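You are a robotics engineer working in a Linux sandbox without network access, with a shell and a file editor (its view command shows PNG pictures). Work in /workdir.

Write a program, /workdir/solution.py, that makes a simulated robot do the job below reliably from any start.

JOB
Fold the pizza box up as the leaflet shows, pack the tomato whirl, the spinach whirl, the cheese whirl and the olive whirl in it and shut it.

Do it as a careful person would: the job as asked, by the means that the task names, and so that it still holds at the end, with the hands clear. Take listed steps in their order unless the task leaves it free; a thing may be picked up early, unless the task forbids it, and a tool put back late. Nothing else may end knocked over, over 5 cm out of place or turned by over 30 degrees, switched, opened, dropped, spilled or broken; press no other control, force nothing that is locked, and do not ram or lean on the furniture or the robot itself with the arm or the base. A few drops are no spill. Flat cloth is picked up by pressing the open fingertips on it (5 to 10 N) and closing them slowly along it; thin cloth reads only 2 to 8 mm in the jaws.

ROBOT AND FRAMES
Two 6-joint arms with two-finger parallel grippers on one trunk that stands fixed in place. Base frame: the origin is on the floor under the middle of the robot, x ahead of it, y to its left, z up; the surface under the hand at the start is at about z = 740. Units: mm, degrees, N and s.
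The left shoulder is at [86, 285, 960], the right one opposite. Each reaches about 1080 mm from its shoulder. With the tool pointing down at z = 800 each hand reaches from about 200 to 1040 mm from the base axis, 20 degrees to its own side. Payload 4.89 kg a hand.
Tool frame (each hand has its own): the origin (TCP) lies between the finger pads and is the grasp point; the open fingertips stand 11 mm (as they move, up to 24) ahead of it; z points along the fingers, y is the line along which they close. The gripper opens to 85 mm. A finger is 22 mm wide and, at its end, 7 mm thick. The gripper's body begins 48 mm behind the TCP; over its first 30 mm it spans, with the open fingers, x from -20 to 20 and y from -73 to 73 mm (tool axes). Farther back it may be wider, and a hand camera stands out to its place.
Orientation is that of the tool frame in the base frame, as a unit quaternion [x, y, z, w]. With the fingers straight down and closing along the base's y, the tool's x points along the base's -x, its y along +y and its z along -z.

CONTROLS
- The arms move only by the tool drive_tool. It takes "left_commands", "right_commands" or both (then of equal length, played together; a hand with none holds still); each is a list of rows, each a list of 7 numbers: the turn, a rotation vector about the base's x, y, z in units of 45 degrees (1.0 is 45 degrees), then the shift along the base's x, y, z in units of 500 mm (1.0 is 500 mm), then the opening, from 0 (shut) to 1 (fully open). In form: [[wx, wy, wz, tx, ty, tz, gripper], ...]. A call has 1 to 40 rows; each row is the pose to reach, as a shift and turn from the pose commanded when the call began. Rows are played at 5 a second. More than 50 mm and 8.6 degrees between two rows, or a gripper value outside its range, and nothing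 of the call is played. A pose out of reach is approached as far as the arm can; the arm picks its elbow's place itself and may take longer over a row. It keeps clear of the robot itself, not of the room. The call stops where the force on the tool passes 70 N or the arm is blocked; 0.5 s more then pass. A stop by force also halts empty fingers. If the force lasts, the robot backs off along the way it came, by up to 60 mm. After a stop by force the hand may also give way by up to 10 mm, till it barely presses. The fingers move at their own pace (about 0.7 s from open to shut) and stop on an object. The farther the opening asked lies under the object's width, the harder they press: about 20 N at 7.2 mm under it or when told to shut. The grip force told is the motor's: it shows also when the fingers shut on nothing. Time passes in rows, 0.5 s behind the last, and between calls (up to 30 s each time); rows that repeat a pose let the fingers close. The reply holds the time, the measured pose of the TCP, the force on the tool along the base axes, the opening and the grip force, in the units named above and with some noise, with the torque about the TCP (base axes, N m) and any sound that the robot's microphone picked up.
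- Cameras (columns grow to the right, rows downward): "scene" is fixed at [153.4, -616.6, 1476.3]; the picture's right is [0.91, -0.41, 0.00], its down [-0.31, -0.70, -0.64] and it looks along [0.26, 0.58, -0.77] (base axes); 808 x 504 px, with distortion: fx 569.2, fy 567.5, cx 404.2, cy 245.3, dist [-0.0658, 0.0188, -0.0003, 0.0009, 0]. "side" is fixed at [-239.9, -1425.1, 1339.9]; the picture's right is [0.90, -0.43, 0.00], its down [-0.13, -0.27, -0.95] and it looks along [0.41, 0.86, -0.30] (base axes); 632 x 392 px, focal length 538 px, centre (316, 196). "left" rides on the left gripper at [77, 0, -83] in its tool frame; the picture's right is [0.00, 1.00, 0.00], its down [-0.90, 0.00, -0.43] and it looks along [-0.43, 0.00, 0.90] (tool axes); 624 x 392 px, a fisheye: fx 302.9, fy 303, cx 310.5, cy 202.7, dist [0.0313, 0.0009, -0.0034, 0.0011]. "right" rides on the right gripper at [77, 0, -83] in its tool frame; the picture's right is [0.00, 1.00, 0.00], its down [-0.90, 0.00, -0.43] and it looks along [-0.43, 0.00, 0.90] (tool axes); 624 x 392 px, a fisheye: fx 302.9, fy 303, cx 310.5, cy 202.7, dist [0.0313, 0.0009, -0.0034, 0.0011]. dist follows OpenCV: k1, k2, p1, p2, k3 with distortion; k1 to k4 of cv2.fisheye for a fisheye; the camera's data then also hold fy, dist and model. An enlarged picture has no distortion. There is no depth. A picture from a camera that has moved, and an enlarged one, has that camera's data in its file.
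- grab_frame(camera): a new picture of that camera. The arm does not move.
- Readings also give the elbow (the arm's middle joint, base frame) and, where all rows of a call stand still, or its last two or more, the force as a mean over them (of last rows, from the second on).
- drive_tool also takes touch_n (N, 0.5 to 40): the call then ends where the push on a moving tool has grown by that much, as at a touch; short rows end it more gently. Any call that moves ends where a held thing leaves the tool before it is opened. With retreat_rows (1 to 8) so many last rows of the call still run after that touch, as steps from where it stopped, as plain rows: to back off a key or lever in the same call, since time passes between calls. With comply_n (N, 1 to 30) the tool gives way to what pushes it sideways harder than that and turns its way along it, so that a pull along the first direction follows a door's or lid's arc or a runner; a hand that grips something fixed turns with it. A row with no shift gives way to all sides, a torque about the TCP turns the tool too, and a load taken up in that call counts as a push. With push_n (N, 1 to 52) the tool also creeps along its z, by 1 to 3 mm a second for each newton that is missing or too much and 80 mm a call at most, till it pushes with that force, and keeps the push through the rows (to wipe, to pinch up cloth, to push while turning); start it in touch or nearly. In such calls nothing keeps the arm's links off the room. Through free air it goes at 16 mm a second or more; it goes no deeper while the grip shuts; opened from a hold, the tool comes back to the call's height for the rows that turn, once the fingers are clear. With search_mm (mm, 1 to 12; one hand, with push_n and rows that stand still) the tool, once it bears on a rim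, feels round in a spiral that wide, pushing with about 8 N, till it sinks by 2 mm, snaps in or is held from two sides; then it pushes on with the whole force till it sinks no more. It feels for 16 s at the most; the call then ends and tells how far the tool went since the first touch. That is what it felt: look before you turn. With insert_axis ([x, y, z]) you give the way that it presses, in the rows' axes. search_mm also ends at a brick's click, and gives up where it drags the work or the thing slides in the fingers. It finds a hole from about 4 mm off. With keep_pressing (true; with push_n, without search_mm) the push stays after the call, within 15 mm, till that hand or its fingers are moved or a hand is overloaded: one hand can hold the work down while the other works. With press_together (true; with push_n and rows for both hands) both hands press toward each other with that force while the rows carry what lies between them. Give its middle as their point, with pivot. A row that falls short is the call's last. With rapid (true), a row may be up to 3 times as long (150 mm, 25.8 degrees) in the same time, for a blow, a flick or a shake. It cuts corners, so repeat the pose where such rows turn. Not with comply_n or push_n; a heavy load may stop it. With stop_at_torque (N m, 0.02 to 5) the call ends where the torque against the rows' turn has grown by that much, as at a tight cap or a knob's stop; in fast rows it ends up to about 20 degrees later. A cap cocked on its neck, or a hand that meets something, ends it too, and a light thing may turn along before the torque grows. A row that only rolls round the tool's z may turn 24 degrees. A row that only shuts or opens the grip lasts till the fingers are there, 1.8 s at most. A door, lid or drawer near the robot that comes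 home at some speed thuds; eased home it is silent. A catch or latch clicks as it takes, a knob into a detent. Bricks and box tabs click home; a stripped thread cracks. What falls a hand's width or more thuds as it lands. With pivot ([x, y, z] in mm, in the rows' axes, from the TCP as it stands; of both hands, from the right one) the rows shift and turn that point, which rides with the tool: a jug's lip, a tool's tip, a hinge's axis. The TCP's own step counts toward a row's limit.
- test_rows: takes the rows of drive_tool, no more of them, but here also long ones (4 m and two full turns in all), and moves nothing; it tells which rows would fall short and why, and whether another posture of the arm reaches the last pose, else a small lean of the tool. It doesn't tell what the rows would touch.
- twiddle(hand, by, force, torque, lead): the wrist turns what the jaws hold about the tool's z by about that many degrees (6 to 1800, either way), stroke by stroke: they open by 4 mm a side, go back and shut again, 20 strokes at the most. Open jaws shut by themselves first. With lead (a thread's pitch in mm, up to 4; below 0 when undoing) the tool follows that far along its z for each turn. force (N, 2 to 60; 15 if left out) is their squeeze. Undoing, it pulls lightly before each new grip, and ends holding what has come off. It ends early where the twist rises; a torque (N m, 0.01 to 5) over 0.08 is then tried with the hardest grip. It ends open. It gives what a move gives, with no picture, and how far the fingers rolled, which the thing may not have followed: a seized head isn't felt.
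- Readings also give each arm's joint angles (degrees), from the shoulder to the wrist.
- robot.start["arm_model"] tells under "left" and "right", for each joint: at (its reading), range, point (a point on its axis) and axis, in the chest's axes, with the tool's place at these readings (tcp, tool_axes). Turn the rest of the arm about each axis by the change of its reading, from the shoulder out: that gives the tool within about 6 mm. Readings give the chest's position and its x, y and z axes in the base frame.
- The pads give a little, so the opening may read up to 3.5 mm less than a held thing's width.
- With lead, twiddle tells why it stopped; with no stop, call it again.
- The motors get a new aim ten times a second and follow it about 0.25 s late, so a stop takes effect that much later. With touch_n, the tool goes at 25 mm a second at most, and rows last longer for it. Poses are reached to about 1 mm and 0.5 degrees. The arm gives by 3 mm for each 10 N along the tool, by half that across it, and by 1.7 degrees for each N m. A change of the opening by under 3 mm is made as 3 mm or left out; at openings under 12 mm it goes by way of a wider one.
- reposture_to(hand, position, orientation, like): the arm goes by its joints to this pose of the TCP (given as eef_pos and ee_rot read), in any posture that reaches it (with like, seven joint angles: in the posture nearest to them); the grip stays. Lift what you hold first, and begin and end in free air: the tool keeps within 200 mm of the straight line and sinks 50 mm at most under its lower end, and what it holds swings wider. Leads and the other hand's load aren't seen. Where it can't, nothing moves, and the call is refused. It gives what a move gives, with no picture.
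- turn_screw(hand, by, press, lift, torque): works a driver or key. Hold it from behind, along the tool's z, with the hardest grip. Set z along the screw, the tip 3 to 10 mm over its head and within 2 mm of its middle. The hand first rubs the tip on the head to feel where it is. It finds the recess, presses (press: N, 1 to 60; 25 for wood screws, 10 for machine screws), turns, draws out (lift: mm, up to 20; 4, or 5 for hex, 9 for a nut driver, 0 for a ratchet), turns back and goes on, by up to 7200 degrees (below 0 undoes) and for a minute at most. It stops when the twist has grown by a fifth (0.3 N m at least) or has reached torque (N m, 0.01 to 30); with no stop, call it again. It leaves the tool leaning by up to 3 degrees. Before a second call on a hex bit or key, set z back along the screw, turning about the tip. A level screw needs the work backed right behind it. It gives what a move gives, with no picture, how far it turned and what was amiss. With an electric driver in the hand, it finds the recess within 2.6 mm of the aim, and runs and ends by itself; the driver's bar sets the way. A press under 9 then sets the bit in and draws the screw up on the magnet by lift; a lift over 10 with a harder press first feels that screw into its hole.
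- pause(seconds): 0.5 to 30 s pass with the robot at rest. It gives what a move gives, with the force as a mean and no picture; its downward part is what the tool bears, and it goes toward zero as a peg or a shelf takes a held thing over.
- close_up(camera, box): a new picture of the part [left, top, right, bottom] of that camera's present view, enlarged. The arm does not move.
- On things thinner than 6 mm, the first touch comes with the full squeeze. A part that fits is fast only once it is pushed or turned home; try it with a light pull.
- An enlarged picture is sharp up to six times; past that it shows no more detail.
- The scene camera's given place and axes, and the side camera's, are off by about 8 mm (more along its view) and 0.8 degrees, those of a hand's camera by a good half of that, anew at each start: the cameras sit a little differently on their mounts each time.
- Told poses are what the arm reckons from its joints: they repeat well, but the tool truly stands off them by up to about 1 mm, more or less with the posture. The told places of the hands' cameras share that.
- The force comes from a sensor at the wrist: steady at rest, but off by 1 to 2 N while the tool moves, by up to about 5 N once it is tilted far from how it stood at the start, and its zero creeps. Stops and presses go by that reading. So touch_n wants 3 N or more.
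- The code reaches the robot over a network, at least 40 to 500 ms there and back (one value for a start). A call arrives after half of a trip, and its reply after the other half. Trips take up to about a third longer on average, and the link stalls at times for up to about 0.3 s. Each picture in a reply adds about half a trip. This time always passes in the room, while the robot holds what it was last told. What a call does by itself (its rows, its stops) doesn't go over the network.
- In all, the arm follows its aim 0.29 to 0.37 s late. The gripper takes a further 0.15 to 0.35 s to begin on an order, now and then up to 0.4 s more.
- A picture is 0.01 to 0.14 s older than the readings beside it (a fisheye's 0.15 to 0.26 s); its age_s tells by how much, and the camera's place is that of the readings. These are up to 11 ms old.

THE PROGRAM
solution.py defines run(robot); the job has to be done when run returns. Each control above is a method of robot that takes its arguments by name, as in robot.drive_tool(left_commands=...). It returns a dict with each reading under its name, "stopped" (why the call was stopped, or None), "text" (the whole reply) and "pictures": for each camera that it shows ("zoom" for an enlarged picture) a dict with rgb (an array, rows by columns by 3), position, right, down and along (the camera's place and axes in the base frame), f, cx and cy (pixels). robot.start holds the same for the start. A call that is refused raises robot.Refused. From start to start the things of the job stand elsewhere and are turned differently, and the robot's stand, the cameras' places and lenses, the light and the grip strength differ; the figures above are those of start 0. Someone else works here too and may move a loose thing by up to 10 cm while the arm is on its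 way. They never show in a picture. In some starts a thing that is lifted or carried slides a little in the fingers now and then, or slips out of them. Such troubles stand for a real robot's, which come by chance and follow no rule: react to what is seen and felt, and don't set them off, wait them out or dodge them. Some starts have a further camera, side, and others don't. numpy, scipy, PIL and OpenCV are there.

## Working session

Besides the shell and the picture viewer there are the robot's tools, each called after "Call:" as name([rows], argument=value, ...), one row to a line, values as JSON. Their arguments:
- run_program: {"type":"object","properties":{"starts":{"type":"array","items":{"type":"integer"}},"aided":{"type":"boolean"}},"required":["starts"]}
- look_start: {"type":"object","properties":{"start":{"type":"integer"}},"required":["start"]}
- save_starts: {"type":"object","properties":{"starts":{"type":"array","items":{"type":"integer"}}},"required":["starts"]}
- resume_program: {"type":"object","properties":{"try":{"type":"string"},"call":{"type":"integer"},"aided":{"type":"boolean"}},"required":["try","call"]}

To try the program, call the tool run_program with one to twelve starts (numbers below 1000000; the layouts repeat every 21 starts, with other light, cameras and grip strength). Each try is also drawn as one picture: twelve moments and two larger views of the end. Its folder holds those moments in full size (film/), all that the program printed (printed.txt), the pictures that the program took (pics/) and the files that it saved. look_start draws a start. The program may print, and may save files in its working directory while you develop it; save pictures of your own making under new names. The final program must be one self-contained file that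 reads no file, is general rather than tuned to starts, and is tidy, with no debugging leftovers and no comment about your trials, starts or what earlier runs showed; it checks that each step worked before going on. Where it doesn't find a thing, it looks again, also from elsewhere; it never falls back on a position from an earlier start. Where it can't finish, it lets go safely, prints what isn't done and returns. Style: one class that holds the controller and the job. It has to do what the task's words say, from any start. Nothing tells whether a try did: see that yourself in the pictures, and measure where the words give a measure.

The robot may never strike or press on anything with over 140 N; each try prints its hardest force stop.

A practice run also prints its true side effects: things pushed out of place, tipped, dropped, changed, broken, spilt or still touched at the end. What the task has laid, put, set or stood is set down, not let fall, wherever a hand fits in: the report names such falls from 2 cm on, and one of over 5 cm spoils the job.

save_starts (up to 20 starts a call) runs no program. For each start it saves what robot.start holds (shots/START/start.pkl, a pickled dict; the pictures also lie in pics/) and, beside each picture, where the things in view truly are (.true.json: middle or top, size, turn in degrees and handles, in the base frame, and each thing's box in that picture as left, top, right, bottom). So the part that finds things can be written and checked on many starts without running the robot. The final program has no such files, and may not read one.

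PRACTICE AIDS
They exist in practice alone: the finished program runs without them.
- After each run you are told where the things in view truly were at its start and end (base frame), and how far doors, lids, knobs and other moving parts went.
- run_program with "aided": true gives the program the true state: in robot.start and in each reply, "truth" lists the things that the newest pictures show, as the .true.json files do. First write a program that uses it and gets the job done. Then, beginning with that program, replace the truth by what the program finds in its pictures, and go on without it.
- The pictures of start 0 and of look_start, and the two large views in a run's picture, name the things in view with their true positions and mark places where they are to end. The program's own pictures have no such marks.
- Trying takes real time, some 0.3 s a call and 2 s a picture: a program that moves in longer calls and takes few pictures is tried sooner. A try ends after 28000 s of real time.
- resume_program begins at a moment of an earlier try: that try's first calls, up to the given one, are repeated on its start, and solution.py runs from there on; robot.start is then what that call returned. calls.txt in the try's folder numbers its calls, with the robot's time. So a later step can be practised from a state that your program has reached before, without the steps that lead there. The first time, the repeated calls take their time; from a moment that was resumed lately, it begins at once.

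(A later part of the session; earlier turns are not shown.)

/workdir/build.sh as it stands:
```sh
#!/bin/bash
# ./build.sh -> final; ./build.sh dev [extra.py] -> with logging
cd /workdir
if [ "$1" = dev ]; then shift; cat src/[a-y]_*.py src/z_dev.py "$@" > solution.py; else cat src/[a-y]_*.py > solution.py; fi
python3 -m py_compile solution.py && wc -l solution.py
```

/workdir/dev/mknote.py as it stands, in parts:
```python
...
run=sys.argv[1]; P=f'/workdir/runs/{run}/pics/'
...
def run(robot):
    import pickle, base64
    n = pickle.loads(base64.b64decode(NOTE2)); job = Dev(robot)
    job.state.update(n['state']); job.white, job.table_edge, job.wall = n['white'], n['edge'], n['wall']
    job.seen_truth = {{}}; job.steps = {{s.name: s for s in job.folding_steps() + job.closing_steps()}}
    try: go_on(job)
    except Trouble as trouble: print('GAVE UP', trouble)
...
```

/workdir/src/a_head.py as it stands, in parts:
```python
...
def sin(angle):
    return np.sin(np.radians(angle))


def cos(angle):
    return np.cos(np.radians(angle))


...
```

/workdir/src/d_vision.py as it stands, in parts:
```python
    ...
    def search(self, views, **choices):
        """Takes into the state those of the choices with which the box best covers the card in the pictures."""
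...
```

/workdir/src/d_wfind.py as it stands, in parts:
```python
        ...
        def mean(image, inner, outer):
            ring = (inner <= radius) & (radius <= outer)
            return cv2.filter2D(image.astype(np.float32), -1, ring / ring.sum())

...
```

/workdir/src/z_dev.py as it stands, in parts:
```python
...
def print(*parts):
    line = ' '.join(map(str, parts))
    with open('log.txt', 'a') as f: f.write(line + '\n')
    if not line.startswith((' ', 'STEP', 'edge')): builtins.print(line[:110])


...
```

```bash
cd /workdir && cut -c1-220 runs/082_start844/log.txt; echo;  cut -c1-220 runs/083_start844/log.txt
```

```text
 fit#2 0.96 [488.2  90.2   4.4] err [-1.4  0.6 -0. ] fw=90/89 wt=90/90 iw=90/89 bw=89/91 lid=60/59 fla=88/91 fs=90/89 ffe=85/? fbe=91/95 fw=88/87 ns=92/89 nfe=82/? nbe=91/96 nw=86/87 t710
STEP lid shut #2 lean=0 overhang=6.5 t710
 fit#5 0.90 [489.4  92.3   4.6] err [-0.2  2.7  0.2] fw=90/89 wt=90/90 iw=90/89 bw=87/91 lid=62/59 fla=88/91 fs=89/89 ffe=85/? fbe=91/? fw=88/87 ns=90/89 nfe=82/? nbe=91/? nw=87/87 t715
  #6 l [-1.5  0.6 -2.9] [-0.5  0.1  3.7] r [-0.5 -0.3 -0.5] [ 0.1 -0.7  1.3]  [-0.2  2.7  0.2]
  #7 r [-0.9 -1.4 -1.2] [ 0.8 -1.9  4. ] lid=80 fla=100 [-0.2  2.7  0.2]
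  #8 l [-0.3  0.2 -0.3] [-0.4 -0.5 -0.5] fla=96 [-0.2  2.5  0.3]
  #10 r [-1.  -0.9 -2.7] [ 1.6 -0.6  9.9] lid=92 fla=91 [-0.2  2.5  0.3]
  #11 r [-0.9 -0.5 -0. ] [ 0.1 -0.7  0.4]  [-0.2  2.5  0.3]
 fit#14 0.97 [487.2  90.3   4.6] err [-2.4  0.5  0.3] fw=89/89 wt=90/90 iw=90/89 bw=88/91 lid=89/92 fla=88/91 fs=88/90 ffe=85/? fbe=91/? fw=88/88 ns=92/90 nfe=83/90 nbe=91/? nw=84/88 t738

 fit#2 0.97 [487.5  90.3   4.6] err [-2.3  0.5  0.3] fw=90/89 wt=90/90 iw=90/89 bw=88/91 lid=77/76 fla=88/94 fs=89/89 ffe=85/? fbe=91/96 fw=87/87 ns=92/89 nfe=84/? nbe=91/? nw=85/87 t727
STEP lid shut #2 lean=0 overhang=6.5 t727
 fit#5 0.93 [489.4  93.    4.3] err [-0.4  3.2  0.1] fw=90/89 wt=90/90 iw=90/89 bw=87/91 lid=79/76 fla=88/94 fs=89/89 ffe=85/? fbe=91/? fw=88/87 ns=90/89 nfe=83/? nbe=91/? nw=86/87 t731
  #6 l [-1.6  1.2 -3.5] [ 0.8 -0.1  2.2] r [-0.1  0.1 -0. ] [ 0.  -0.7  1.2] fla=97 [-0.4  4.   0.1]
  #7 r [-0.1 -0.5 -1.7] [ 1.2 -1.6  3.5] lid=80 [-0.4  4.   0.1]
  #8 l [-0.5  0.2 -0.3] [ 0.3 -0.1 -0.4]  [-0.4  4.   0.1]
  #10 r [-0.4 -0.6 -2.8] [ 0.4  0.4 10.5] lid=92 fla=91 [-0.6  3.8  0.3]
  #11 r [-0.3  0.1 -0.2] [ 0.5 -0.4  0.5]  [-0.6  3.8  0.3]
 fit#14 0.95 [487.9  89.7   4.5] err [-2.1  0.5  0.4] fw=89/89 wt=90/90 iw=90/89 bw=88/90 lid=89/92 fla=88/91 fs=89/90 ffe=85/? fbe=91/? fw=88/88 ns=92/90 nfe=84/90 nbe=91/96 nw=84/88 t753
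```

```bash
cd /workdir && python3 - <<'E'
import re,glob,numpy as np
np.set_printoptions(precision=1,suppress=True,linewidth=200)
for step in ('wings in','lid shut'):
    A=[]
    for f in sorted(glob.glob('runs/06[35]_*/log.txt')+glob.glob('runs/059_*/log.txt')):
        L=open(f).read().split('\n')
        I=[i for i,l in enumerate(L) if l.startswith('STEP '+step)]
        if not I: continue
        i=I[0]
        def err(l):
            m=re.search(r'\[([^\]]*)\] err \[([^\]]*)\]',l)
            if not m: return None
            p,e=[np.array(x.split(),float) for x in m.groups()]; a=np.radians(p[2]); return np.array([e[0]*np.cos(a)+e[1]*np.sin(a),-e[0]*np.sin(a)+e[1]*np.cos(a),e[2]])
        b=[l for l in L[:i] if 'fit#' in l][-1]; a=[l for l in L[i:] if 'fit#' in l][0]
        if err(a) is None or err(b) is None: continue
        A.append([*err(b),*err(a)])
    A=np.array(A); print(step,len(A),'\n mean',A.mean(0),'\n std ',A.std(0),'\n min ',A.min(0),'\n max ',A.max(0))
E
```

```text
wings in 29 
 mean [ 0.5  0.7 -0.2 -1.7  2.4 -0.9] 
 std  [ 1.1  0.7  0.2 26.9  9.1  1.9] 
 min  [ -2.5  -0.4  -0.4 -89.3  -2.5  -8.6] 
 max  [ 3.4  2.   0.1 87.7 50.3  0.4]
lid shut 28 
 mean [-0.4 -0.  -0.1 -4.1  0.4  0. ] 
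 std  [ 0.6  0.5  0.2 16.3  0.8  0.9] 
 min  [ -1.6  -1.   -0.5 -88.9  -1.1  -0.6] 
 max  [1.3 1.2 0.5 0.2 1.9 4.8]
```

```bash
cd /workdir && ./build.sh && awk 'length>120{print FILENAME": "FNR}' solution.py; cp solution.py snap/final_084.py; cp -r src snap/src_084
```

```text
1416 solution.py
```

Call:
run_program(starts=[1051,1053,1054,1059,1060,1062,1064,1066,1067,1070,1057,1061])

```text
start 1051: the program ran to its end; ended at 784 s after 355 calls; force stops 0; side effects: none; picture: runs/084_start1051/film.png
truly, at the start (base frame, mm): pizza box middle [536.0, -57.0, 741.0], turned -174.0 degrees; tomato whirl middle [639.0, 231.0, 761.0], turned -93.0 degrees; pizza box inside top [536.0, -59.0, 743.0], turned -174.0 degrees; spinach whirl middle [643.0, 317.0, 761.0], turned -23.0 degrees; cheese whirl middle [549.0, 236.0, 761.0], turned 47.0 degrees; olive whirl middle [553.0, 322.0, 761.0], turned 117.0 degrees; box leaflet middle [815.0, -86.0, 873.0], turned -79.0 degrees; pizza box left back ear middle [653.0, -155.0, 741.0], turned to 0.0 degrees (shut 90.0, open 0.0); pizza box left side middle [641.0, -46.0, 741.0], turned to 0.0 degrees (shut 90.0, open 0.0); pizza box back wall middle [548.0, -167.0, 741.0], turned to -0.0 degrees (shut 90.0, open 0.0); cooling board middle [596.0, 277.0, 745.0], turned -93.0 degrees; pizza box left lid wing middle [655.0, -265.0, 741.0], turned to 0.0 degrees (shut 90.0, open 0.0); pizza box lid middle [560.0, -272.0, 741.0], turned to 0.0 degrees (shut 90.0, open 0.0); pizza box left front ear middle [629.0, 66.0, 741.0], turned to -0.0 degrees (shut 90.0, open 0.0); pizza box right back ear middle [444.0, -178.0, 741.0], turned to 0.0 degrees (shut 90.0, open 0.0); pizza box right side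 middle [431.0, -69.0, 741.0], turned to 0.0 degrees (shut 90.0, open 0.0)
truly, at the end (base frame, mm): pizza box middle [409.0, -52.0, 741.0], turned 173.0 degrees; tomato whirl middle [438.0, -91.0, 754.0], turned -157.0 degrees; pizza box inside top [409.0, -54.0, 743.0], turned 173.0 degrees; spinach whirl middle [372.0, -83.0, 754.0], turned -67.0 degrees; cheese whirl middle [445.0, -22.0, 754.0], turned -16.0 degrees; olive whirl middle [381.0, -16.0, 754.0], turned 73.0 degrees; pizza box back wall middle [399.0, -138.0, 766.0], turned to 90.4 degrees (shut 90.0, open 0.0); pizza box left back ear middle [454.0, -139.0, 766.0], turned to 95.8 degrees (shut 90.0, open 0.0); cooling board middle [596.0, 277.0, 745.0], turned -93.0 degrees; pizza box right back ear middle [345.0, -126.0, 766.0], turned to 93.8 degrees (shut 90.0, open 0.0); pizza box lid middle [409.0, -57.0, 786.0], turned to 92.0 degrees (shut 90.0, open 0.0); pizza box left lid wing middle [486.0, -64.0, 767.0], turned to 87.8 degrees (shut 90.0, open 0.0); pizza box left side middle [490.0, -62.0, 766.0], turned to 89.7 degrees (shut 90.0, open 0.0); pizza box wall top middle [419.0, 31.0, 790.0], turned to 90.5 degrees (shut 90.0, open 0.0); pizza box front wall middle [420.0, 34.0, 766.0], turned to 89.4 degrees (shut 90.0, open 0.0); pizza box right lid wing middle [332.0, -45.0, 767.0], turned to 87.8 degrees (shut 90.0, open 0.0)
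truly, parts that move: pizza box left back ear turns from 90 (shut) to 0 (open) degrees: 0 at the start, -27.7 to 164.5 on the way, 95.8 at the end; pizza box left side turns from 90 (shut) to 0 (open) degrees: 0 at the start, 0 to 146.1 on the way, 89.7 at the end; pizza box back wall turns from 90 (shut) to 0 (open) degrees: -0 at the start, -0.8 to 90.7 on the way, 90.4 at the end; pizza box left lid wing turns from 90 (shut) to 0 (open) degrees: 0 at the start, 0 to 100.2 on the way, 87.8 at the end; pizza box lid turns from 90 (shut) to 0 (open) degrees: 0 at the start, -3.1 to 92 on the way, 92 at the end; pizza box left front ear turns from 90 (shut) to 0 (open) degrees: -0 at the start, -27.7 to 147.6 on the way, 89.6 at the end; pizza box right back ear turns from 90 (shut) to 0 (open) degrees: 0 at the start, -31.1 to 160.8 on the way, 93.8 at the end; pizza box right side turns from 90 (shut) to 0 (open) degrees: 0 at the start, 0 to 147.5 on the way, 89.6 at the end
The box is folded, packed and shut.

start 1053: the program ran to its end; ended at 821 s after 338 calls; force stops 0; side effects: none; picture: runs/084_start1053/film.png
truly, at the start (base frame, mm): pizza box middle [777.0, -61.0, 741.0], turned 178.0 degrees; tomato whirl middle [718.0, 378.0, 761.0], turned 106.0 degrees; pizza box inside top [777.0, -63.0, 743.0], turned 178.0 degrees; spinach whirl middle [742.0, 295.0, 761.0], turned 176.0 degrees; cheese whirl middle [805.0, 403.0, 761.0], turned -114.0 degrees; olive whirl middle [829.0, 321.0, 761.0], turned -44.0 degrees; pizza box right side middle [672.0, -58.0, 741.0], turned to 0.0 degrees (shut 90.0, open 0.0); cooling board middle [773.0, 349.0, 745.0], turned 106.0 degrees; pizza box right front ear middle [675.0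, 54.0, 741.0], turned to -0.0 degrees (shut 90.0, open 0.0); pizza box right back ear middle [669.0, -168.0, 741.0], turned to 0.0 degrees (shut 90.0, open 0.0); pizza box front wall middle [781.0, 50.0, 741.0], turned to -0.0 degrees (shut 90.0, open 0.0); pizza box back wall middle [774.0, -172.0, 741.0], turned to -0.0 degrees (shut 90.0, open 0.0); pizza box right lid wing middle [676.0, -278.0, 741.0], turned to 0.0 degrees (shut 90.0, open 0.0); pizza box wall top middle [781.0, 77.0, 741.0], turned to -0.0 degrees (shut 90.0, open 0.0); pizza box inner wall middle [782.0, 104.0, 741.0], turned to 0.0 degrees (shut 90.0, open 0.0)
truly, at the end (base frame, mm): pizza box middle [641.0, -55.0, 741.0], turned -177.0 degrees; tomato whirl middle [675.0, -87.0, 754.0], turned 81.0 degrees; pizza box inside top [641.0, -57.0, 743.0], turned -177.0 degrees; spinach whirl middle [610.0, -91.0, 754.0], turned 130.0 degrees; cheese whirl middle [671.0, -19.0, 754.0], turned -178.0 degrees; olive whirl middle [606.0, -25.0, 754.0], turned -88.0 degrees; pizza box right back ear middle [591.0, -139.0, 766.0], turned to 96.2 degrees (shut 90.0, open 0.0); pizza box back wall middle [646.0, -141.0, 766.0], turned to 90.7 degrees (shut 90.0, open 0.0); pizza box right lid wing middle [563.0, -62.0, 767.0], turned to 87.8 degrees (shut 90.0, open 0.0); pizza box right side middle [559.0, -60.0, 766.0], turned to 89.7 degrees (shut 90.0, open 0.0); pizza box lid middle [641.0, -60.0, 786.0], turned to 91.7 degrees (shut 90.0, open 0.0); pizza box left back ear middle [700.0, -133.0, 766.0], turned to 95.3 degrees (shut 90.0, open 0.0); pizza box right front ear middle [584.0, 25.0, 766.0], turned to 89.6 degrees (shut 90.0, open 0.0); pizza box wall top middle [636.0, 28.0,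 790.0], turned to 90.3 degrees (shut 90.0, open 0.0)
truly, parts that move: pizza box right side turns from 90 (shut) to 0 (open) degrees: 0 at the start, 0 to 146.9 on the way, 89.7 at the end; pizza box right front ear turns from 90 (shut) to 0 (open) degrees: -0 at the start, -28.6 to 147.6 on the way, 89.6 at the end; pizza box right back ear turns from 90 (shut) to 0 (open) degrees: 0 at the start, -28.6 to 163.8 on the way, 96.2 at the end; pizza box front wall turns from 90 (shut) to 0 (open) degrees: -0 at the start, -0.1 to 90.6 on the way, 89.4 at the end; pizza box back wall turns from 90 (shut) to 0 (open) degrees: -0 at the start, -1.1 to 90.7 on the way, 90.7 at the end; pizza box right lid wing turns from 90 (shut) to 0 (open) degrees: 0 at the start, 0 to 102.9 on the way, 87.8 at the end; pizza box wall top turns from 90 (shut) to 0 (open) degrees: -0 at the start, -0.1 to 96.3 on the way, 90.3 at the end; pizza box inner wall turns from 90 (shut) to 0 (open) degrees: 0 at the start, 0 to 107.1 on the way, 88.8 at the end
The box is folded, packed and shut.

start 1054: the program ran to its end; ended at 799 s after 345 calls; force stops 0; side effects: none; picture: runs/084_start1054/film.png
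truly, at the start (base frame, mm): pizza box middle [592.0, -3.0, 741.0], turned -164.0 degrees; tomato whirl middle [688.0, 440.0, 761.0], turned 69.0 degrees; pizza box inside top [592.0, -4.0, 743.0], turned -164.0 degrees; spinach whirl middle [657.0, 360.0, 761.0], turned 139.0 degrees; cheese whirl middle [772.0, 408.0, 761.0], turned -151.0 degrees; olive whirl middle [741.0, 328.0, 761.0], turned -81.0 degrees; pizza box right side middle [490.0, -31.0, 741.0], turned to 0.0 degrees (shut 90.0, open 0.0); pizza box front wall middle [562.0, 104.0, 741.0], turned to -0.0 degrees (shut 90.0, open 0.0); pizza box right front ear middle [460.0, 78.0, 741.0], turned to -0.0 degrees (shut 90.0, open 0.0); pizza box wall top middle [555.0, 131.0, 741.0], turned to -0.0 degrees (shut 90.0, open 0.0); pizza box back wall middle [622.0, -109.0, 741.0], turned to -0.0 degrees (shut 90.0, open 0.0); pizza box left side middle [694.0, 26.0, 741.0], turned to 0.0 degrees (shut 90.0, open 0.0); pizza box right back ear middle [520.0, -137.0, 741.0], turned to 0.0 degrees (shut 90.0, open 0.0); pizza box inner wall middle [548.0, 157.0, 741.0], turned to 0.0 degrees (shut 90.0, open 0.0); pizza box left front ear middle [664.0, 134.0, 741.0], turned to -0.0 degrees (shut 90.0, open 0.0); pizza box left back ear middle [723.0, -81.0, 741.0], turned to 0.0 degrees (shut 90.0, open 0.0)
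truly, at the end (base frame, mm): pizza box middle [493.0, 91.0, 741.0], turned -175.0 degrees; tomato whirl middle [526.0, 61.0, 754.0], turned 5.0 degrees; pizza box inside top [493.0, 89.0, 743.0], turned -175.0 degrees; spinach whirl middle [463.0, 52.0, 754.0], turned 94.0 degrees; cheese whirl middle [522.0, 127.0, 754.0], turned 143.0 degrees; olive whirl middle [458.0, 120.0, 754.0], turned -127.0 degrees; pizza box wall top middle [486.0, 174.0, 790.0], turned to 89.9 degrees (shut 90.0, open 0.0); pizza box right front ear middle [433.0, 169.0, 766.0], turned to 89.6 degrees (shut 90.0, open 0.0); pizza box front wall middle [485.0, 177.0, 766.0], turned to 89.4 degrees (shut 90.0, open 0.0); pizza box inner wall middle [486.0, 170.0, 766.0], turned to 89.3 degrees (shut 90.0, open 0.0); pizza box lid flap middle [486.0, 166.0, 763.0], turned to 91.0 degrees (shut 90.0, open 0.0); pizza box left front ear middle [538.0, 178.0, 766.0], turned to 89.6 degrees (shut 90.0, open 0.0); pizza box lid middle [493.0, 86.0, 786.0], turned to 91.7 degrees (shut 90.0, open 0.0); pizza box right lid wing middle [415.0, 82.0, 767.0], turned to 87.8 degrees (shut 90.0, open 0.0); pizza box right side middle [411.0, 84.0, 766.0], turned to 89.7 degrees (shut 90.0, open 0.0); pizza box left lid wing middle [570.0, 95.0, 767.0], turned to 87.8 degrees (shut 90.0, open 0.0)
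truly, parts that move: pizza box right side turns from 90 (shut) to 0 (open) degrees: 0 at the start, 0 to 146.7 on the way, 89.7 at the end; pizza box front wall turns from 90 (shut) to 0 (open) degrees: -0 at the start, -0.1 to 90.6 on the way, 89.4 at the end; pizza box right front ear turns from 90 (shut) to 0 (open) degrees: -0 at the start, -27.9 to 150.7 on the way, 89.6 at the end; pizza box wall top turns from 90 (shut) to 0 (open) degrees: -0 at the start, -0 to 96.4 on the way, 89.9 at the end; pizza box back wall turns from 90 (shut) to 0 (open) degrees: -0 at the start, -0.8 to 90.7 on the way, 90.6 at the end; pizza box left side turns from 90 (shut) to 0 (open) degrees: 0 at the start, 0 to 146.7 on the way, 89.6 at the end; pizza box right back ear turns from 90 (shut) to 0 (open) degrees: 0 at the start, -27.9 to 164.5 on the way, 96.3 at the end; pizza box inner wall turns from 90 (shut) to 0 (open) degrees: 0 at the start, 0 to 107.4 on the way, 89.3 at the end
The box is folded, packed and shut.

start 1059: the program ran to its end; ended at 727 s after 346 calls; force stops 0; side effects: none; picture: runs/084_start1059/film.png
truly, at the start (base frame, mm): pizza box middle [653.0, -74.0, 741.0], turned -147.0 degrees; tomato whirl middle [715.0, 273.0, 761.0], turned -145.0 degrees; pizza box inside top [654.0, -76.0, 743.0], turned -147.0 degrees; spinach whirl middle [785.0, 322.0, 761.0], turned -75.0 degrees; cheese whirl middle [663.0, 347.0, 761.0], turned -5.0 degrees; olive whirl middle [733.0, 396.0, 761.0], turned 65.0 degrees; pizza box right front ear middle [503.0, -38.0, 741.0], turned to -0.0 degrees (shut 90.0, open 0.0); pizza box right side middle [564.0, -132.0, 741.0], turned to 0.0 degrees (shut 90.0, open 0.0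); pizza box front wall middle [593.0, 19.0, 741.0], turned to -0.0 degrees (shut 90.0, open 0.0); pizza box wall top middle [578.0, 41.0, 741.0], turned to -0.0 degrees (shut 90.0, open 0.0); pizza box inner wall middle [563.0, 64.0, 741.0], turned to 0.0 degrees (shut 90.0, open 0.0); cooling board middle [724.0, 334.0, 745.0], turned -145.0 degrees; pizza box left front ear middle [680.0, 77.0, 741.0], turned to -0.0 degrees (shut 90.0, open 0.0); pizza box right back ear middle [625.0, -224.0, 741.0], turned to 0.0 degrees (shut 90.0, open 0.0); pizza box left side middle [742.0, -17.0, 741.0], turned to 0.0 degrees (shut 90.0, open 0.0); pizza box back wall middle [713.0, -167.0, 741.0], turned to -0.0 degrees (shut 90.0, open 0.0)
truly, at the end (base frame, mm): pizza box middle [592.0, -41.0, 741.0], turned -177.0 degrees; tomato whirl middle [628.0, -73.0, 754.0], turned 170.0 degrees; pizza box inside top [592.0, -43.0, 743.0], turned -177.0 degrees; spinach whirl middle [562.0, -76.0, 754.0], turned -120.0 degrees; cheese whirl middle [623.0, -6.0, 754.0], turned -52.0 degrees; olive whirl middle [556.0, -8.0, 754.0], turned 19.0 degrees; pizza box right back ear middle [542.0, -125.0, 766.0], turned to 94.8 degrees (shut 90.0, open 0.0); pizza box back wall middle [597.0, -127.0, 766.0], turned to 90.6 degrees (shut 90.0, open 0.0); pizza box right lid wing middle [515.0, -48.0, 767.0], turned to 87.8 degrees (shut 90.0, open 0.0); pizza box right side middle [511.0, -46.0, 766.0], turned to 89.6 degrees (shut 90.0, open 0.0); pizza box right front ear middle [535.0, 39.0, 766.0], turned to 89.6 degrees (shut 90.0, open 0.0); pizza box left back ear middle [651.0, -119.0, 766.0], turned to 94.4 degrees (shut 90.0, open 0.0); pizza box wall top middle [587.0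, 42.0, 790.0], turned to 90.0 degrees (shut 90.0, open 0.0); pizza box lid middle [592.0, -45.0, 786.0], turned to 91.7 degrees (shut 90.0, open 0.0); cooling board middle [724.0, 334.0, 745.0], turned -145.0 degrees; pizza box front wall middle [587.0, 46.0, 766.0], turned to 89.4 degrees (shut 90.0, open 0.0)
truly, parts that move: pizza box right front ear turns from 90 (shut) to 0 (open) degrees: -0 at the start, -28 to 144.7 on the way, 89.6 at the end; pizza box right side turns from 90 (shut) to 0 (open) degrees: 0 at the start, 0 to 146.8 on the way, 89.6 at the end; pizza box front wall turns from 90 (shut) to 0 (open) degrees: -0 at the start, -0 to 90.6 on the way, 89.4 at the end; pizza box wall top turns from 90 (shut) to 0 (open) degrees: -0 at the start, -0 to 92.6 on the way, 90 at the end; pizza box inner wall turns from 90 (shut) to 0 (open) degrees: 0 at the start, 0 to 107.3 on the way, 89.1 at the end; pizza box left front ear turns from 90 (shut) to 0 (open) degrees: -0 at the start, -27.9 to 145.9 on the way, 89.6 at the end; pizza box right back ear turns from 90 (shut) to 0 (open) degrees: 0 at the start, -28 to 162.4 on the way, 94.8 at the end; pizza box left side turns from 90 (shut) to 0 (open) degrees: 0 at the start, 0 to 146.6 on the way, 89.6 at the end
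The box is folded, packed and shut.

start 1060: the program ran to its end; ended at 756 s after 379 calls; force stops 0; side effects: cheese whirl was dropped, not set down; cheese whirl was let fall 5 cm into its place; picture: runs/084_start1060/film.png
truly, at the start (base frame, mm): pizza box middle [784.0, -76.0, 741.0], turned 178.0 degrees; tomato whirl middle [630.0, 301.0, 761.0], turned 76.0 degrees; pizza box inside top [783.0, -78.0, 743.0], turned 178.0 degrees; spinach whirl middle [608.0, 217.0, 761.0], turned 146.0 degrees; cheese whirl middle [717.0, 278.0, 761.0], turned -144.0 degrees; olive whirl middle [695.0, 195.0, 761.0], turned -74.0 degrees; pizza box right back ear middle [675.0, -183.0, 741.0], turned to 0.0 degrees (shut 90.0, open 0.0); pizza box right side middle [678.0, -73.0, 741.0], turned to 0.0 degrees (shut 90.0, open 0.0); pizza box back wall middle [780.0, -187.0, 741.0], turned to -0.0 degrees (shut 90.0, open 0.0); pizza box right lid wing middle [682.0, -292.0, 741.0], turned to 0.0 degrees (shut 90.0, open 0.0); cooling board middle [662.0, 248.0, 745.0], turned 76.0 degrees; pizza box right front ear middle [681.0, 40.0, 741.0], turned to -0.0 degrees (shut 90.0, open 0.0); pizza box lid middle [777.0, -292.0, 741.0], turned to 0.0 degrees (shut 90.0, open 0.0); pizza box front wall middle [787.0, 35.0, 741.0], turned to -0.0 degrees (shut 90.0, open 0.0); pizza box wall top middle [787.0, 62.0, 741.0], turned to -0.0 degrees (shut 90.0, open 0.0); pizza box left back ear middle [886.0, -189.0, 741.0], turned to 0.0 degrees (shut 90.0, open 0.0)
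truly, at the end (base frame, mm): pizza box middle [593.0, -84.0, 741.0], turned -177.0 degrees; tomato whirl middle [629.0, -116.0, 754.0], turned 30.0 degrees; pizza box inside top [593.0, -86.0, 743.0], turned -177.0 degrees; spinach whirl middle [562.0, -120.0, 754.0], turned 96.0 degrees; cheese whirl middle [625.0, -51.0, 754.0], turned 169.0 degrees; olive whirl middle [559.0, -55.0, 754.0], turned -119.0 degrees; pizza box right back ear middle [543.0, -168.0, 766.0], turned to 94.9 degrees (shut 90.0, open 0.0); pizza box back wall middle [598.0, -171.0, 766.0], turned to 90.7 degrees (shut 90.0, open 0.0); pizza box right lid wing middle [516.0, -90.0, 767.0], turned to 87.8 degrees (shut 90.0, open 0.0); pizza box right side middle [512.0, -89.0, 766.0], turned to 89.6 degrees (shut 90.0, open 0.0); cooling board middle [662.0, 248.0, 745.0], turned 76.0 degrees; pizza box lid middle [593.0, -89.0, 786.0], turned to 91.7 degrees (shut 90.0, open 0.0); pizza box left back ear middle [652.0, -162.0, 766.0], turned to 94.8 degrees (shut 90.0, open 0.0); pizza box right front ear middle [537.0, -4.0, 766.0], turned to 89.6 degrees (shut 90.0, open 0.0); pizza box left lid wing middle [671.0, -82.0, 767.0], turned to 87.8 degrees (shut 90.0, open 0.0); pizza box wall top middle [589.0, -1.0, 790.0], turned to 90.6 degrees (shut 90.0, open 0.0)
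truly, parts that move: pizza box right back ear turns from 90 (shut) to 0 (open) degrees: 0 at the start, -29.4 to 162.7 on the way, 94.9 at the end; pizza box right side turns from 90 (shut) to 0 (open) degrees: 0 at the start, 0 to 147.1 on the way, 89.6 at the end; pizza box back wall turns from 90 (shut) to 0 (open) degrees: -0 at the start, -0.8 to 90.7 on the way, 90.7 at the end; pizza box right lid wing turns from 90 (shut) to 0 (open) degrees: 0 at the start, 0 to 102.7 on the way, 87.8 at the end; pizza box right front ear turns from 90 (shut) to 0 (open) degrees: -0 at the start, -29.4 to 147 on the way, 89.6 at the end; pizza box lid turns from 90 (shut) to 0 (open) degrees: 0 at the start, -4.4 to 91.7 on the way, 91.7 at the end; pizza box front wall turns from 90 (shut) to 0 (open) degrees: -0 at the start, -0 to 90.6 on the way, 89.4 at the end; pizza box wall top turns from 90 (shut) to 0 (open) degrees: -0 at the start, -0 to 96.4 on the way, 90.6 at the end
spinach whirl: it does not stay in the fingers
cheese whirl: it does not stay in the fingers
The box is folded, packed and shut.

start 1062: the program ran to its end; ended at 786 s after 338 calls; force stops 0; side effects: none; picture: runs/084_start1062/film.png
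truly, at the start (base frame, mm): pizza box middle [721.0, -32.0, 741.0], turned -155.0 degrees; tomato whirl middle [914.0, 277.0, 761.0], turned -67.0 degrees; pizza box inside top [721.0, -34.0, 743.0], turned -155.0 degrees; spinach whirl middle [881.0, 356.0, 761.0], turned 3.0 degrees; cheese whirl middle [831.0, 242.0, 761.0], turned 73.0 degrees; olive whirl middle [798.0, 322.0, 761.0], turned 143.0 degrees; pizza box right back ear middle [672.0, -177.0, 741.0], turned to 0.0 degrees (shut 90.0, open 0.0); pizza box right side middle [625.0, -77.0, 741.0], turned to 0.0 degrees (shut 90.0, open 0.0); pizza box right lid wing middle [727.0, -271.0, 741.0], turned to 0.0 degrees (shut 90.0, open 0.0); pizza box back wall middle [768.0, -132.0, 741.0], turned to -0.0 degrees (shut 90.0, open 0.0); pizza box lid middle [813.0, -228.0, 741.0], turned to 0.0 degrees (shut 90.0, open 0.0); pizza box right front ear middle [577.0, 25.0, 741.0], turned to -0.0 degrees (shut 90.0, open 0.0); pizza box left back ear middle [863.0, -87.0, 741.0], turned to 0.0 degrees (shut 90.0, open 0.0); pizza box lid flap middle [856.0, -319.0, 741.0], turned to 0.0 degrees (shut 90.0, open 0.0); pizza box left lid wing middle [900.0, -190.0, 741.0], turned to 0.0 degrees (shut 90.0, open 0.0); pizza box front wall middle [674.0, 68.0, 741.0], turned to -0.0 degrees (shut 90.0, open 0.0)
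truly, at the end (base frame, mm): pizza box middle [692.0, -25.0, 741.0], turned -175.0 degrees; tomato whirl middle [728.0, -57.0, 754.0], turned -114.0 degrees; pizza box inside top [692.0, -27.0, 743.0], turned -175.0 degrees; spinach whirl middle [662.0, -61.0, 754.0], turned -44.0 degrees; cheese whirl middle [722.0, 9.0, 754.0], turned 26.0 degrees; olive whirl middle [656.0, 4.0, 754.0], turned 96.0 degrees; pizza box right back ear middle [644.0, -110.0, 766.0], turned to 95.1 degrees (shut 90.0, open 0.0); pizza box right front ear middle [633.0, 54.0, 766.0], turned to 89.6 degrees (shut 90.0, open 0.0); pizza box right lid wing middle [615.0, -34.0, 767.0], turned to 87.8 degrees (shut 90.0, open 0.0); pizza box right side middle [611.0, -32.0, 766.0], turned to 89.6 degrees (shut 90.0, open 0.0); pizza box back wall middle [699.0, -111.0, 766.0], turned to 90.7 degrees (shut 90.0, open 0.0)
truly, parts that move: pizza box right back ear turns from 90 (shut) to 0 (open) degrees: 0 at the start, -27.9 to 162.6 on the way, 95.1 at the end; pizza box right side turns from 90 (shut) to 0 (open) degrees: 0 at the start, 0 to 146.6 on the way, 89.6 at the end; pizza box right lid wing turns from 90 (shut) to 0 (open) degrees: 0 at the start, 0 to 105.5 on the way, 87.8 at the end; pizza box back wall turns from 90 (shut) to 0 (open) degrees: -0 at the start, -1.3 to 90.7 on the way, 90.7 at the end; pizza box lid turns from 90 (shut) to 0 (open) degrees: 0 at the start, -3.3 to 91.7 on the way, 91.7 at the end; pizza box right front ear turns from 90 (shut) to 0 (open) degrees: -0 at the start, -27.9 to 147.7 on the way, 89.6 at the end; pizza box left back ear turns from 90 (shut) to 0 (open) degrees: 0 at the start, -25 to 162.2 on the way, 95.1 at the end; pizza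 box lid flap turns from 90 (shut) to 0 (open) degrees: 0 at the start, 0 to 154.9 on the way, 91.2 at the end
The box is folded, packed and shut.

start 1064: the program ran to its end; ended at 837 s after 373 calls; force stops 0; side effects: none; picture: runs/084_start1064/film.png
truly, at the start (base frame, mm): pizza box middle [681.0, -12.0, 741.0], turned 151.0 degrees; tomato whirl middle [730.0, 374.0, 761.0], turned 27.0 degrees; pizza box inside top [680.0, -13.0, 743.0], turned 151.0 degrees; spinach whirl middle [654.0, 335.0, 761.0], turned 97.0 degrees; cheese whirl middle [771.0, 293.0, 761.0], turned 167.0 degrees; olive whirl middle [694.0, 255.0, 761.0], turned -123.0 degrees; pizza box right back ear middle [535.0, -57.0, 741.0], turned to 0.0 degrees (shut 90.0, open 0.0); pizza box right side middle [588.0, 40.0, 741.0], turned to 0.0 degrees (shut 90.0, open 0.0); pizza box back wall middle [627.0, -109.0, 741.0], turned to -0.0 degrees (shut 90.0, open 0.0); pizza box right lid wing middle [491.0, -157.0, 741.0], turned to 0.0 degrees (shut 90.0, open 0.0); pizza box lid middle [576.0, -201.0, 741.0], turned to 0.0 degrees (shut 90.0, open 0.0); pizza box right front ear middle [643.0, 138.0, 741.0], turned to -0.0 degrees (shut 90.0, open 0.0); cooling board middle [712.0, 314.0, 745.0], turned 27.0 degrees; pizza box left back ear middle [720.0, -159.0, 741.0], turned to 0.0 degrees (shut 90.0, open 0.0); pizza box front wall middle [734.0, 85.0, 741.0], turned to -0.0 degrees (shut 90.0, open 0.0); pizza box left side middle [773.0, -63.0, 741.0], turned to 0.0 degrees (shut 90.0, open 0.0)
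truly, at the end (base frame, mm): pizza box middle [599.0, -24.0, 741.0], turned -178.0 degrees; tomato whirl middle [634.0, -58.0, 754.0], turned -23.0 degrees; pizza box inside top [599.0, -26.0, 743.0], turned -178.0 degrees; spinach whirl middle [567.0, -60.0, 754.0], turned 52.0 degrees; cheese whirl middle [632.0, 11.0, 754.0], turned 122.0 degrees; olive whirl middle [567.0, 6.0, 754.0], turned -169.0 degrees; pizza box right back ear middle [547.0, -108.0, 766.0], turned to 93.7 degrees (shut 90.0, open 0.0); pizza box back wall middle [602.0, -111.0, 766.0], turned to 90.6 degrees (shut 90.0, open 0.0); pizza box right front ear middle [544.0, 57.0, 766.0], turned to 89.6 degrees (shut 90.0, open 0.0); pizza box wall top middle [596.0, 59.0, 790.0], turned to 89.8 degrees (shut 90.0, open 0.0); cooling board middle [712.0, 314.0, 745.0], turned 27.0 degrees; pizza box right lid wing middle [522.0, -29.0, 767.0], turned to 87.8 degrees (shut 90.0, open 0.0); pizza box right side middle [518.0, -27.0, 766.0], turned to 89.6 degrees (shut 90.0, open 0.0); pizza box front wall middle [596.0, 62.0, 766.0], turned to 89.4 degrees (shut 90.0, open 0.0); pizza box inner wall middle [596.0, 55.0, 766.0], turned to 89.4 degrees (shut 90.0, open 0.0); pizza box left back ear middle [657.0, -103.0, 766.0], turned to 94.9 degrees (shut 90.0, open 0.0)
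truly, parts that move: pizza box right back ear turns from 90 (shut) to 0 (open) degrees: 0 at the start, -27.9 to 160.5 on the way, 93.7 at the end; pizza box right side turns from 90 (shut) to 0 (open) degrees: 0 at the start, 0 to 146.7 on the way, 89.6 at the end; pizza box back wall turns from 90 (shut) to 0 (open) degrees: -0 at the start, -1.4 to 90.7 on the way, 90.6 at the end; pizza box right lid wing turns from 90 (shut) to 0 (open) degrees: 0 at the start, -0.1 to 103.6 on the way, 87.8 at the end; pizza box lid turns from 90 (shut) to 0 (open) degrees: 0 at the start, -4 to 91.7 on the way, 91.7 at the end; pizza box right front ear turns from 90 (shut) to 0 (open) degrees: -0 at the start, -27.9 to 148 on the way, 89.6 at the end; pizza box left back ear turns from 90 (shut) to 0 (open) degrees: 0 at the start, -26.4 to 162.8 on the way, 94.9 at the end; pizza box front wall turns from 90 (shut) to 0 (open) degrees: -0 at the start, -0.1 to 90.6 on the way, 89.4 at the end
The box is folded, packed and shut.

start 1066: the program ran to its end; ended at 748 s after 333 calls; force stops 0; side effects: none; picture: runs/084_start1066/film.png
truly, at the start (base frame, mm): pizza box middle [759.0, 5.0, 741.0], turned -175.0 degrees; tomato whirl middle [810.0, 313.0, 761.0], turned -172.0 degrees; pizza box inside top [759.0, 3.0, 743.0], turned -175.0 degrees; spinach whirl middle [895.0, 325.0, 761.0], turned -102.0 degrees; cheese whirl middle [798.0, 402.0, 761.0], turned -32.0 degrees; olive whirl middle [883.0, 414.0, 761.0], turned 38.0 degrees; pizza box right back ear middle [663.0, -113.0, 741.0], turned to 0.0 degrees (shut 90.0, open 0.0); pizza box right lid wing middle [681.0, -221.0, 741.0], turned to 0.0 degrees (shut 90.0, open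 0.0); pizza box right side middle [654.0, -4.0, 741.0], turned to 0.0 degrees (shut 90.0, open 0.0); pizza box back wall middle [768.0, -105.0, 741.0], turned to -0.0 degrees (shut 90.0, open 0.0); pizza box lid middle [776.0, -211.0, 741.0], turned to 0.0 degrees (shut 90.0, open 0.0); pizza box right front ear middle [645.0, 108.0, 741.0], turned to -0.0 degrees (shut 90.0, open 0.0); cooling board middle [847.0, 363.0, 745.0], turned -172.0 degrees; pizza box inner wall middle [746.0, 170.0, 741.0], turned to 0.0 degrees (shut 90.0, open 0.0); pizza box lid flap middle [785.0, -311.0, 741.0], turned to 0.0 degrees (shut 90.0, open 0.0)
truly, at the end (base frame, mm): pizza box middle [685.0, 11.0, 741.0], turned -175.0 degrees; tomato whirl middle [722.0, -22.0, 754.0], turned 142.0 degrees; pizza box inside top [685.0, 9.0, 743.0], turned -175.0 degrees; spinach whirl middle [657.0, -28.0, 754.0], turned -147.0 degrees; cheese whirl middle [716.0, 46.0, 754.0], turned -98.0 degrees; olive whirl middle [652.0, 43.0, 754.0], turned -25.0 degrees; pizza box right front ear middle [625.0, 89.0, 766.0], turned to 89.6 degrees (shut 90.0, open 0.0); pizza box wall top middle [677.0, 94.0, 790.0], turned to 90.5 degrees (shut 90.0, open 0.0); pizza box right back ear middle [638.0, -75.0, 766.0], turned to 94.7 degrees (shut 90.0, open 0.0); pizza box front wall middle [677.0, 97.0, 766.0], turned to 89.4 degrees (shut 90.0, open 0.0); pizza box inner wall middle [678.0, 90.0, 766.0], turned to 88.6 degrees (shut 90.0, open 0.0); pizza box lid flap middle [678.0, 86.0, 763.0], turned to 91.8 degrees (shut 90.0, open 0.0)
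truly, parts that move: pizza box right back ear turns from 90 (shut) to 0 (open) degrees: 0 at the start, -27.9 to 161.8 on the way, 94.7 at the end; pizza box right lid wing turns from 90 (shut) to 0 (open) degrees: 0 at the start, -0.1 to 104.6 on the way, 87.8 at the end; pizza box right side turns from 90 (shut) to 0 (open) degrees: 0 at the start, 0 to 146.7 on the way, 89.6 at the end; pizza box back wall turns from 90 (shut) to 0 (open) degrees: -0 at the start, -1 to 90.7 on the way, 90.7 at the end; pizza box lid turns from 90 (shut) to 0 (open) degrees: 0 at the start, -6.9 to 91.7 on the way, 91.7 at the end; pizza box right front ear turns from 90 (shut) to 0 (open) degrees: -0 at the start, -27.9 to 147.9 on the way, 89.6 at the end; pizza box inner wall turns from 90 (shut) to 0 (open) degrees: 0 at the start, 0 to 107.4 on the way, 88.6 at the end; pizza box lid flap turns from 90 (shut) to 0 (open) degrees: 0 at the start, 0 to 156.1 on the way, 91.8 at the end
The box is folded, packed and shut.

start 1067: the program ran to its end; ended at 795 s after 361 calls; force stops 0; side effects: none; picture: runs/084_start1067/film.png
truly, at the start (base frame, mm): pizza box middle [837.0, -73.0, 741.0], turned 138.0 degrees; tomato whirl middle [753.0, 244.0, 761.0], turned -2.0 degrees; pizza box inside top [836.0, -74.0, 743.0], turned 138.0 degrees; spinach whirl middle [667.0, 246.0, 761.0], turned 68.0 degrees; cheese whirl middle [751.0, 154.0, 761.0], turned 138.0 degrees; olive whirl middle [665.0, 156.0, 761.0], turned -152.0 degrees; pizza box right lid wing middle [620.0, -172.0, 741.0], turned to 0.0 degrees (shut 90.0, open 0.0); pizza box lid middle [693.0, -234.0, 741.0], turned to 0.0 degrees (shut 90.0, open 0.0); pizza box right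 back ear middle [685.0, -85.0, 741.0], turned to 0.0 degrees (shut 90.0, open 0.0); pizza box back wall middle [763.0, -156.0, 741.0], turned to -0.0 degrees (shut 90.0, open 0.0); pizza box lid flap middle [625.0, -309.0, 741.0], turned to 0.0 degrees (shut 90.0, open 0.0); pizza box left lid wing middle [762.0, -300.0, 741.0], turned to 0.0 degrees (shut 90.0, open 0.0); pizza box right side middle [759.0, -2.0, 741.0], turned to 0.0 degrees (shut 90.0, open 0.0); pizza box left back ear middle [842.0, -226.0, 741.0], turned to 0.0 degrees (shut 90.0, open 0.0); cooling board middle [709.0, 200.0, 745.0], turned -2.0 degrees; pizza box left side middle [916.0, -144.0, 741.0], turned to 0.0 degrees (shut 90.0, open 0.0)
truly, at the end (base frame, mm): pizza box middle [663.0, -124.0, 741.0], turned 171.0 degrees; tomato whirl middle [692.0, -161.0, 754.0], turned -46.0 degrees; pizza box inside top [663.0, -125.0, 743.0], turned 171.0 degrees; spinach whirl middle [625.0, -151.0, 754.0], turned 23.0 degrees; cheese whirl middle [703.0, -96.0, 754.0], turned 93.0 degrees; olive whirl middle [637.0, -87.0, 754.0], turned 164.0 degrees; pizza box right back ear middle [597.0, -196.0, 766.0], turned to 93.9 degrees (shut 90.0, open 0.0); pizza box back wall middle [650.0, -209.0, 766.0], turned to 90.6 degrees (shut 90.0, open 0.0); pizza box right lid wing middle [586.0, -114.0, 767.0], turned to 87.8 degrees (shut 90.0, open 0.0); pizza box right side middle [583.0, -111.0, 766.0], turned to 89.6 degrees (shut 90.0, open 0.0); pizza box lid middle [663.0, -128.0, 786.0], turned to 91.7 degrees (shut 90.0, open 0.0); pizza box left back ear middle [705.0, -212.0, 766.0], turned to 94.5 degrees (shut 90.0, open 0.0); cooling board middle [709.0, 200.0, 745.0], turned -2.0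 degrees; pizza box right front ear middle [625.0, -33.0, 766.0], turned to 89.6 degrees (shut 90.0, open 0.0)
truly, parts that move: pizza box right lid wing turns from 90 (shut) to 0 (open) degrees: 0 at the start, 0 to 102.3 on the way, 87.8 at the end; pizza box lid turns from 90 (shut) to 0 (open) degrees: 0 at the start, -4.6 to 91.7 on the way, 91.7 at the end; pizza box right back ear turns from 90 (shut) to 0 (open) degrees: 0 at the start, -27.9 to 160.8 on the way, 93.9 at the end; pizza box back wall turns from 90 (shut) to 0 (open) degrees: -0 at the start, -0.8 to 90.7 on the way, 90.6 at the end; pizza box lid flap turns from 90 (shut) to 0 (open) degrees: 0 at the start, 0 to 154.3 on the way, 90.8 at the end; pizza box left lid wing turns from 90 (shut) to 0 (open) degrees: 0 at the start, 0 to 101.7 on the way, 87.8 at the end; pizza box right side turns from 90 (shut) to 0 (open) degrees: 0 at the start, 0 to 146.6 on the way, 89.6 at the end; pizza box left back ear turns from 90 (shut) to 0 (open) degrees: 0 at the start, -27.5 to 161.7 on the way, 94.5 at the end
back wall raised: the right hand does not feel what it should
The box is folded, packed and shut.

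start 1070: the program ran to its end; ended at 842 s after 390 calls; force stops 0; side effects: none; picture: runs/084_start1070/film.png
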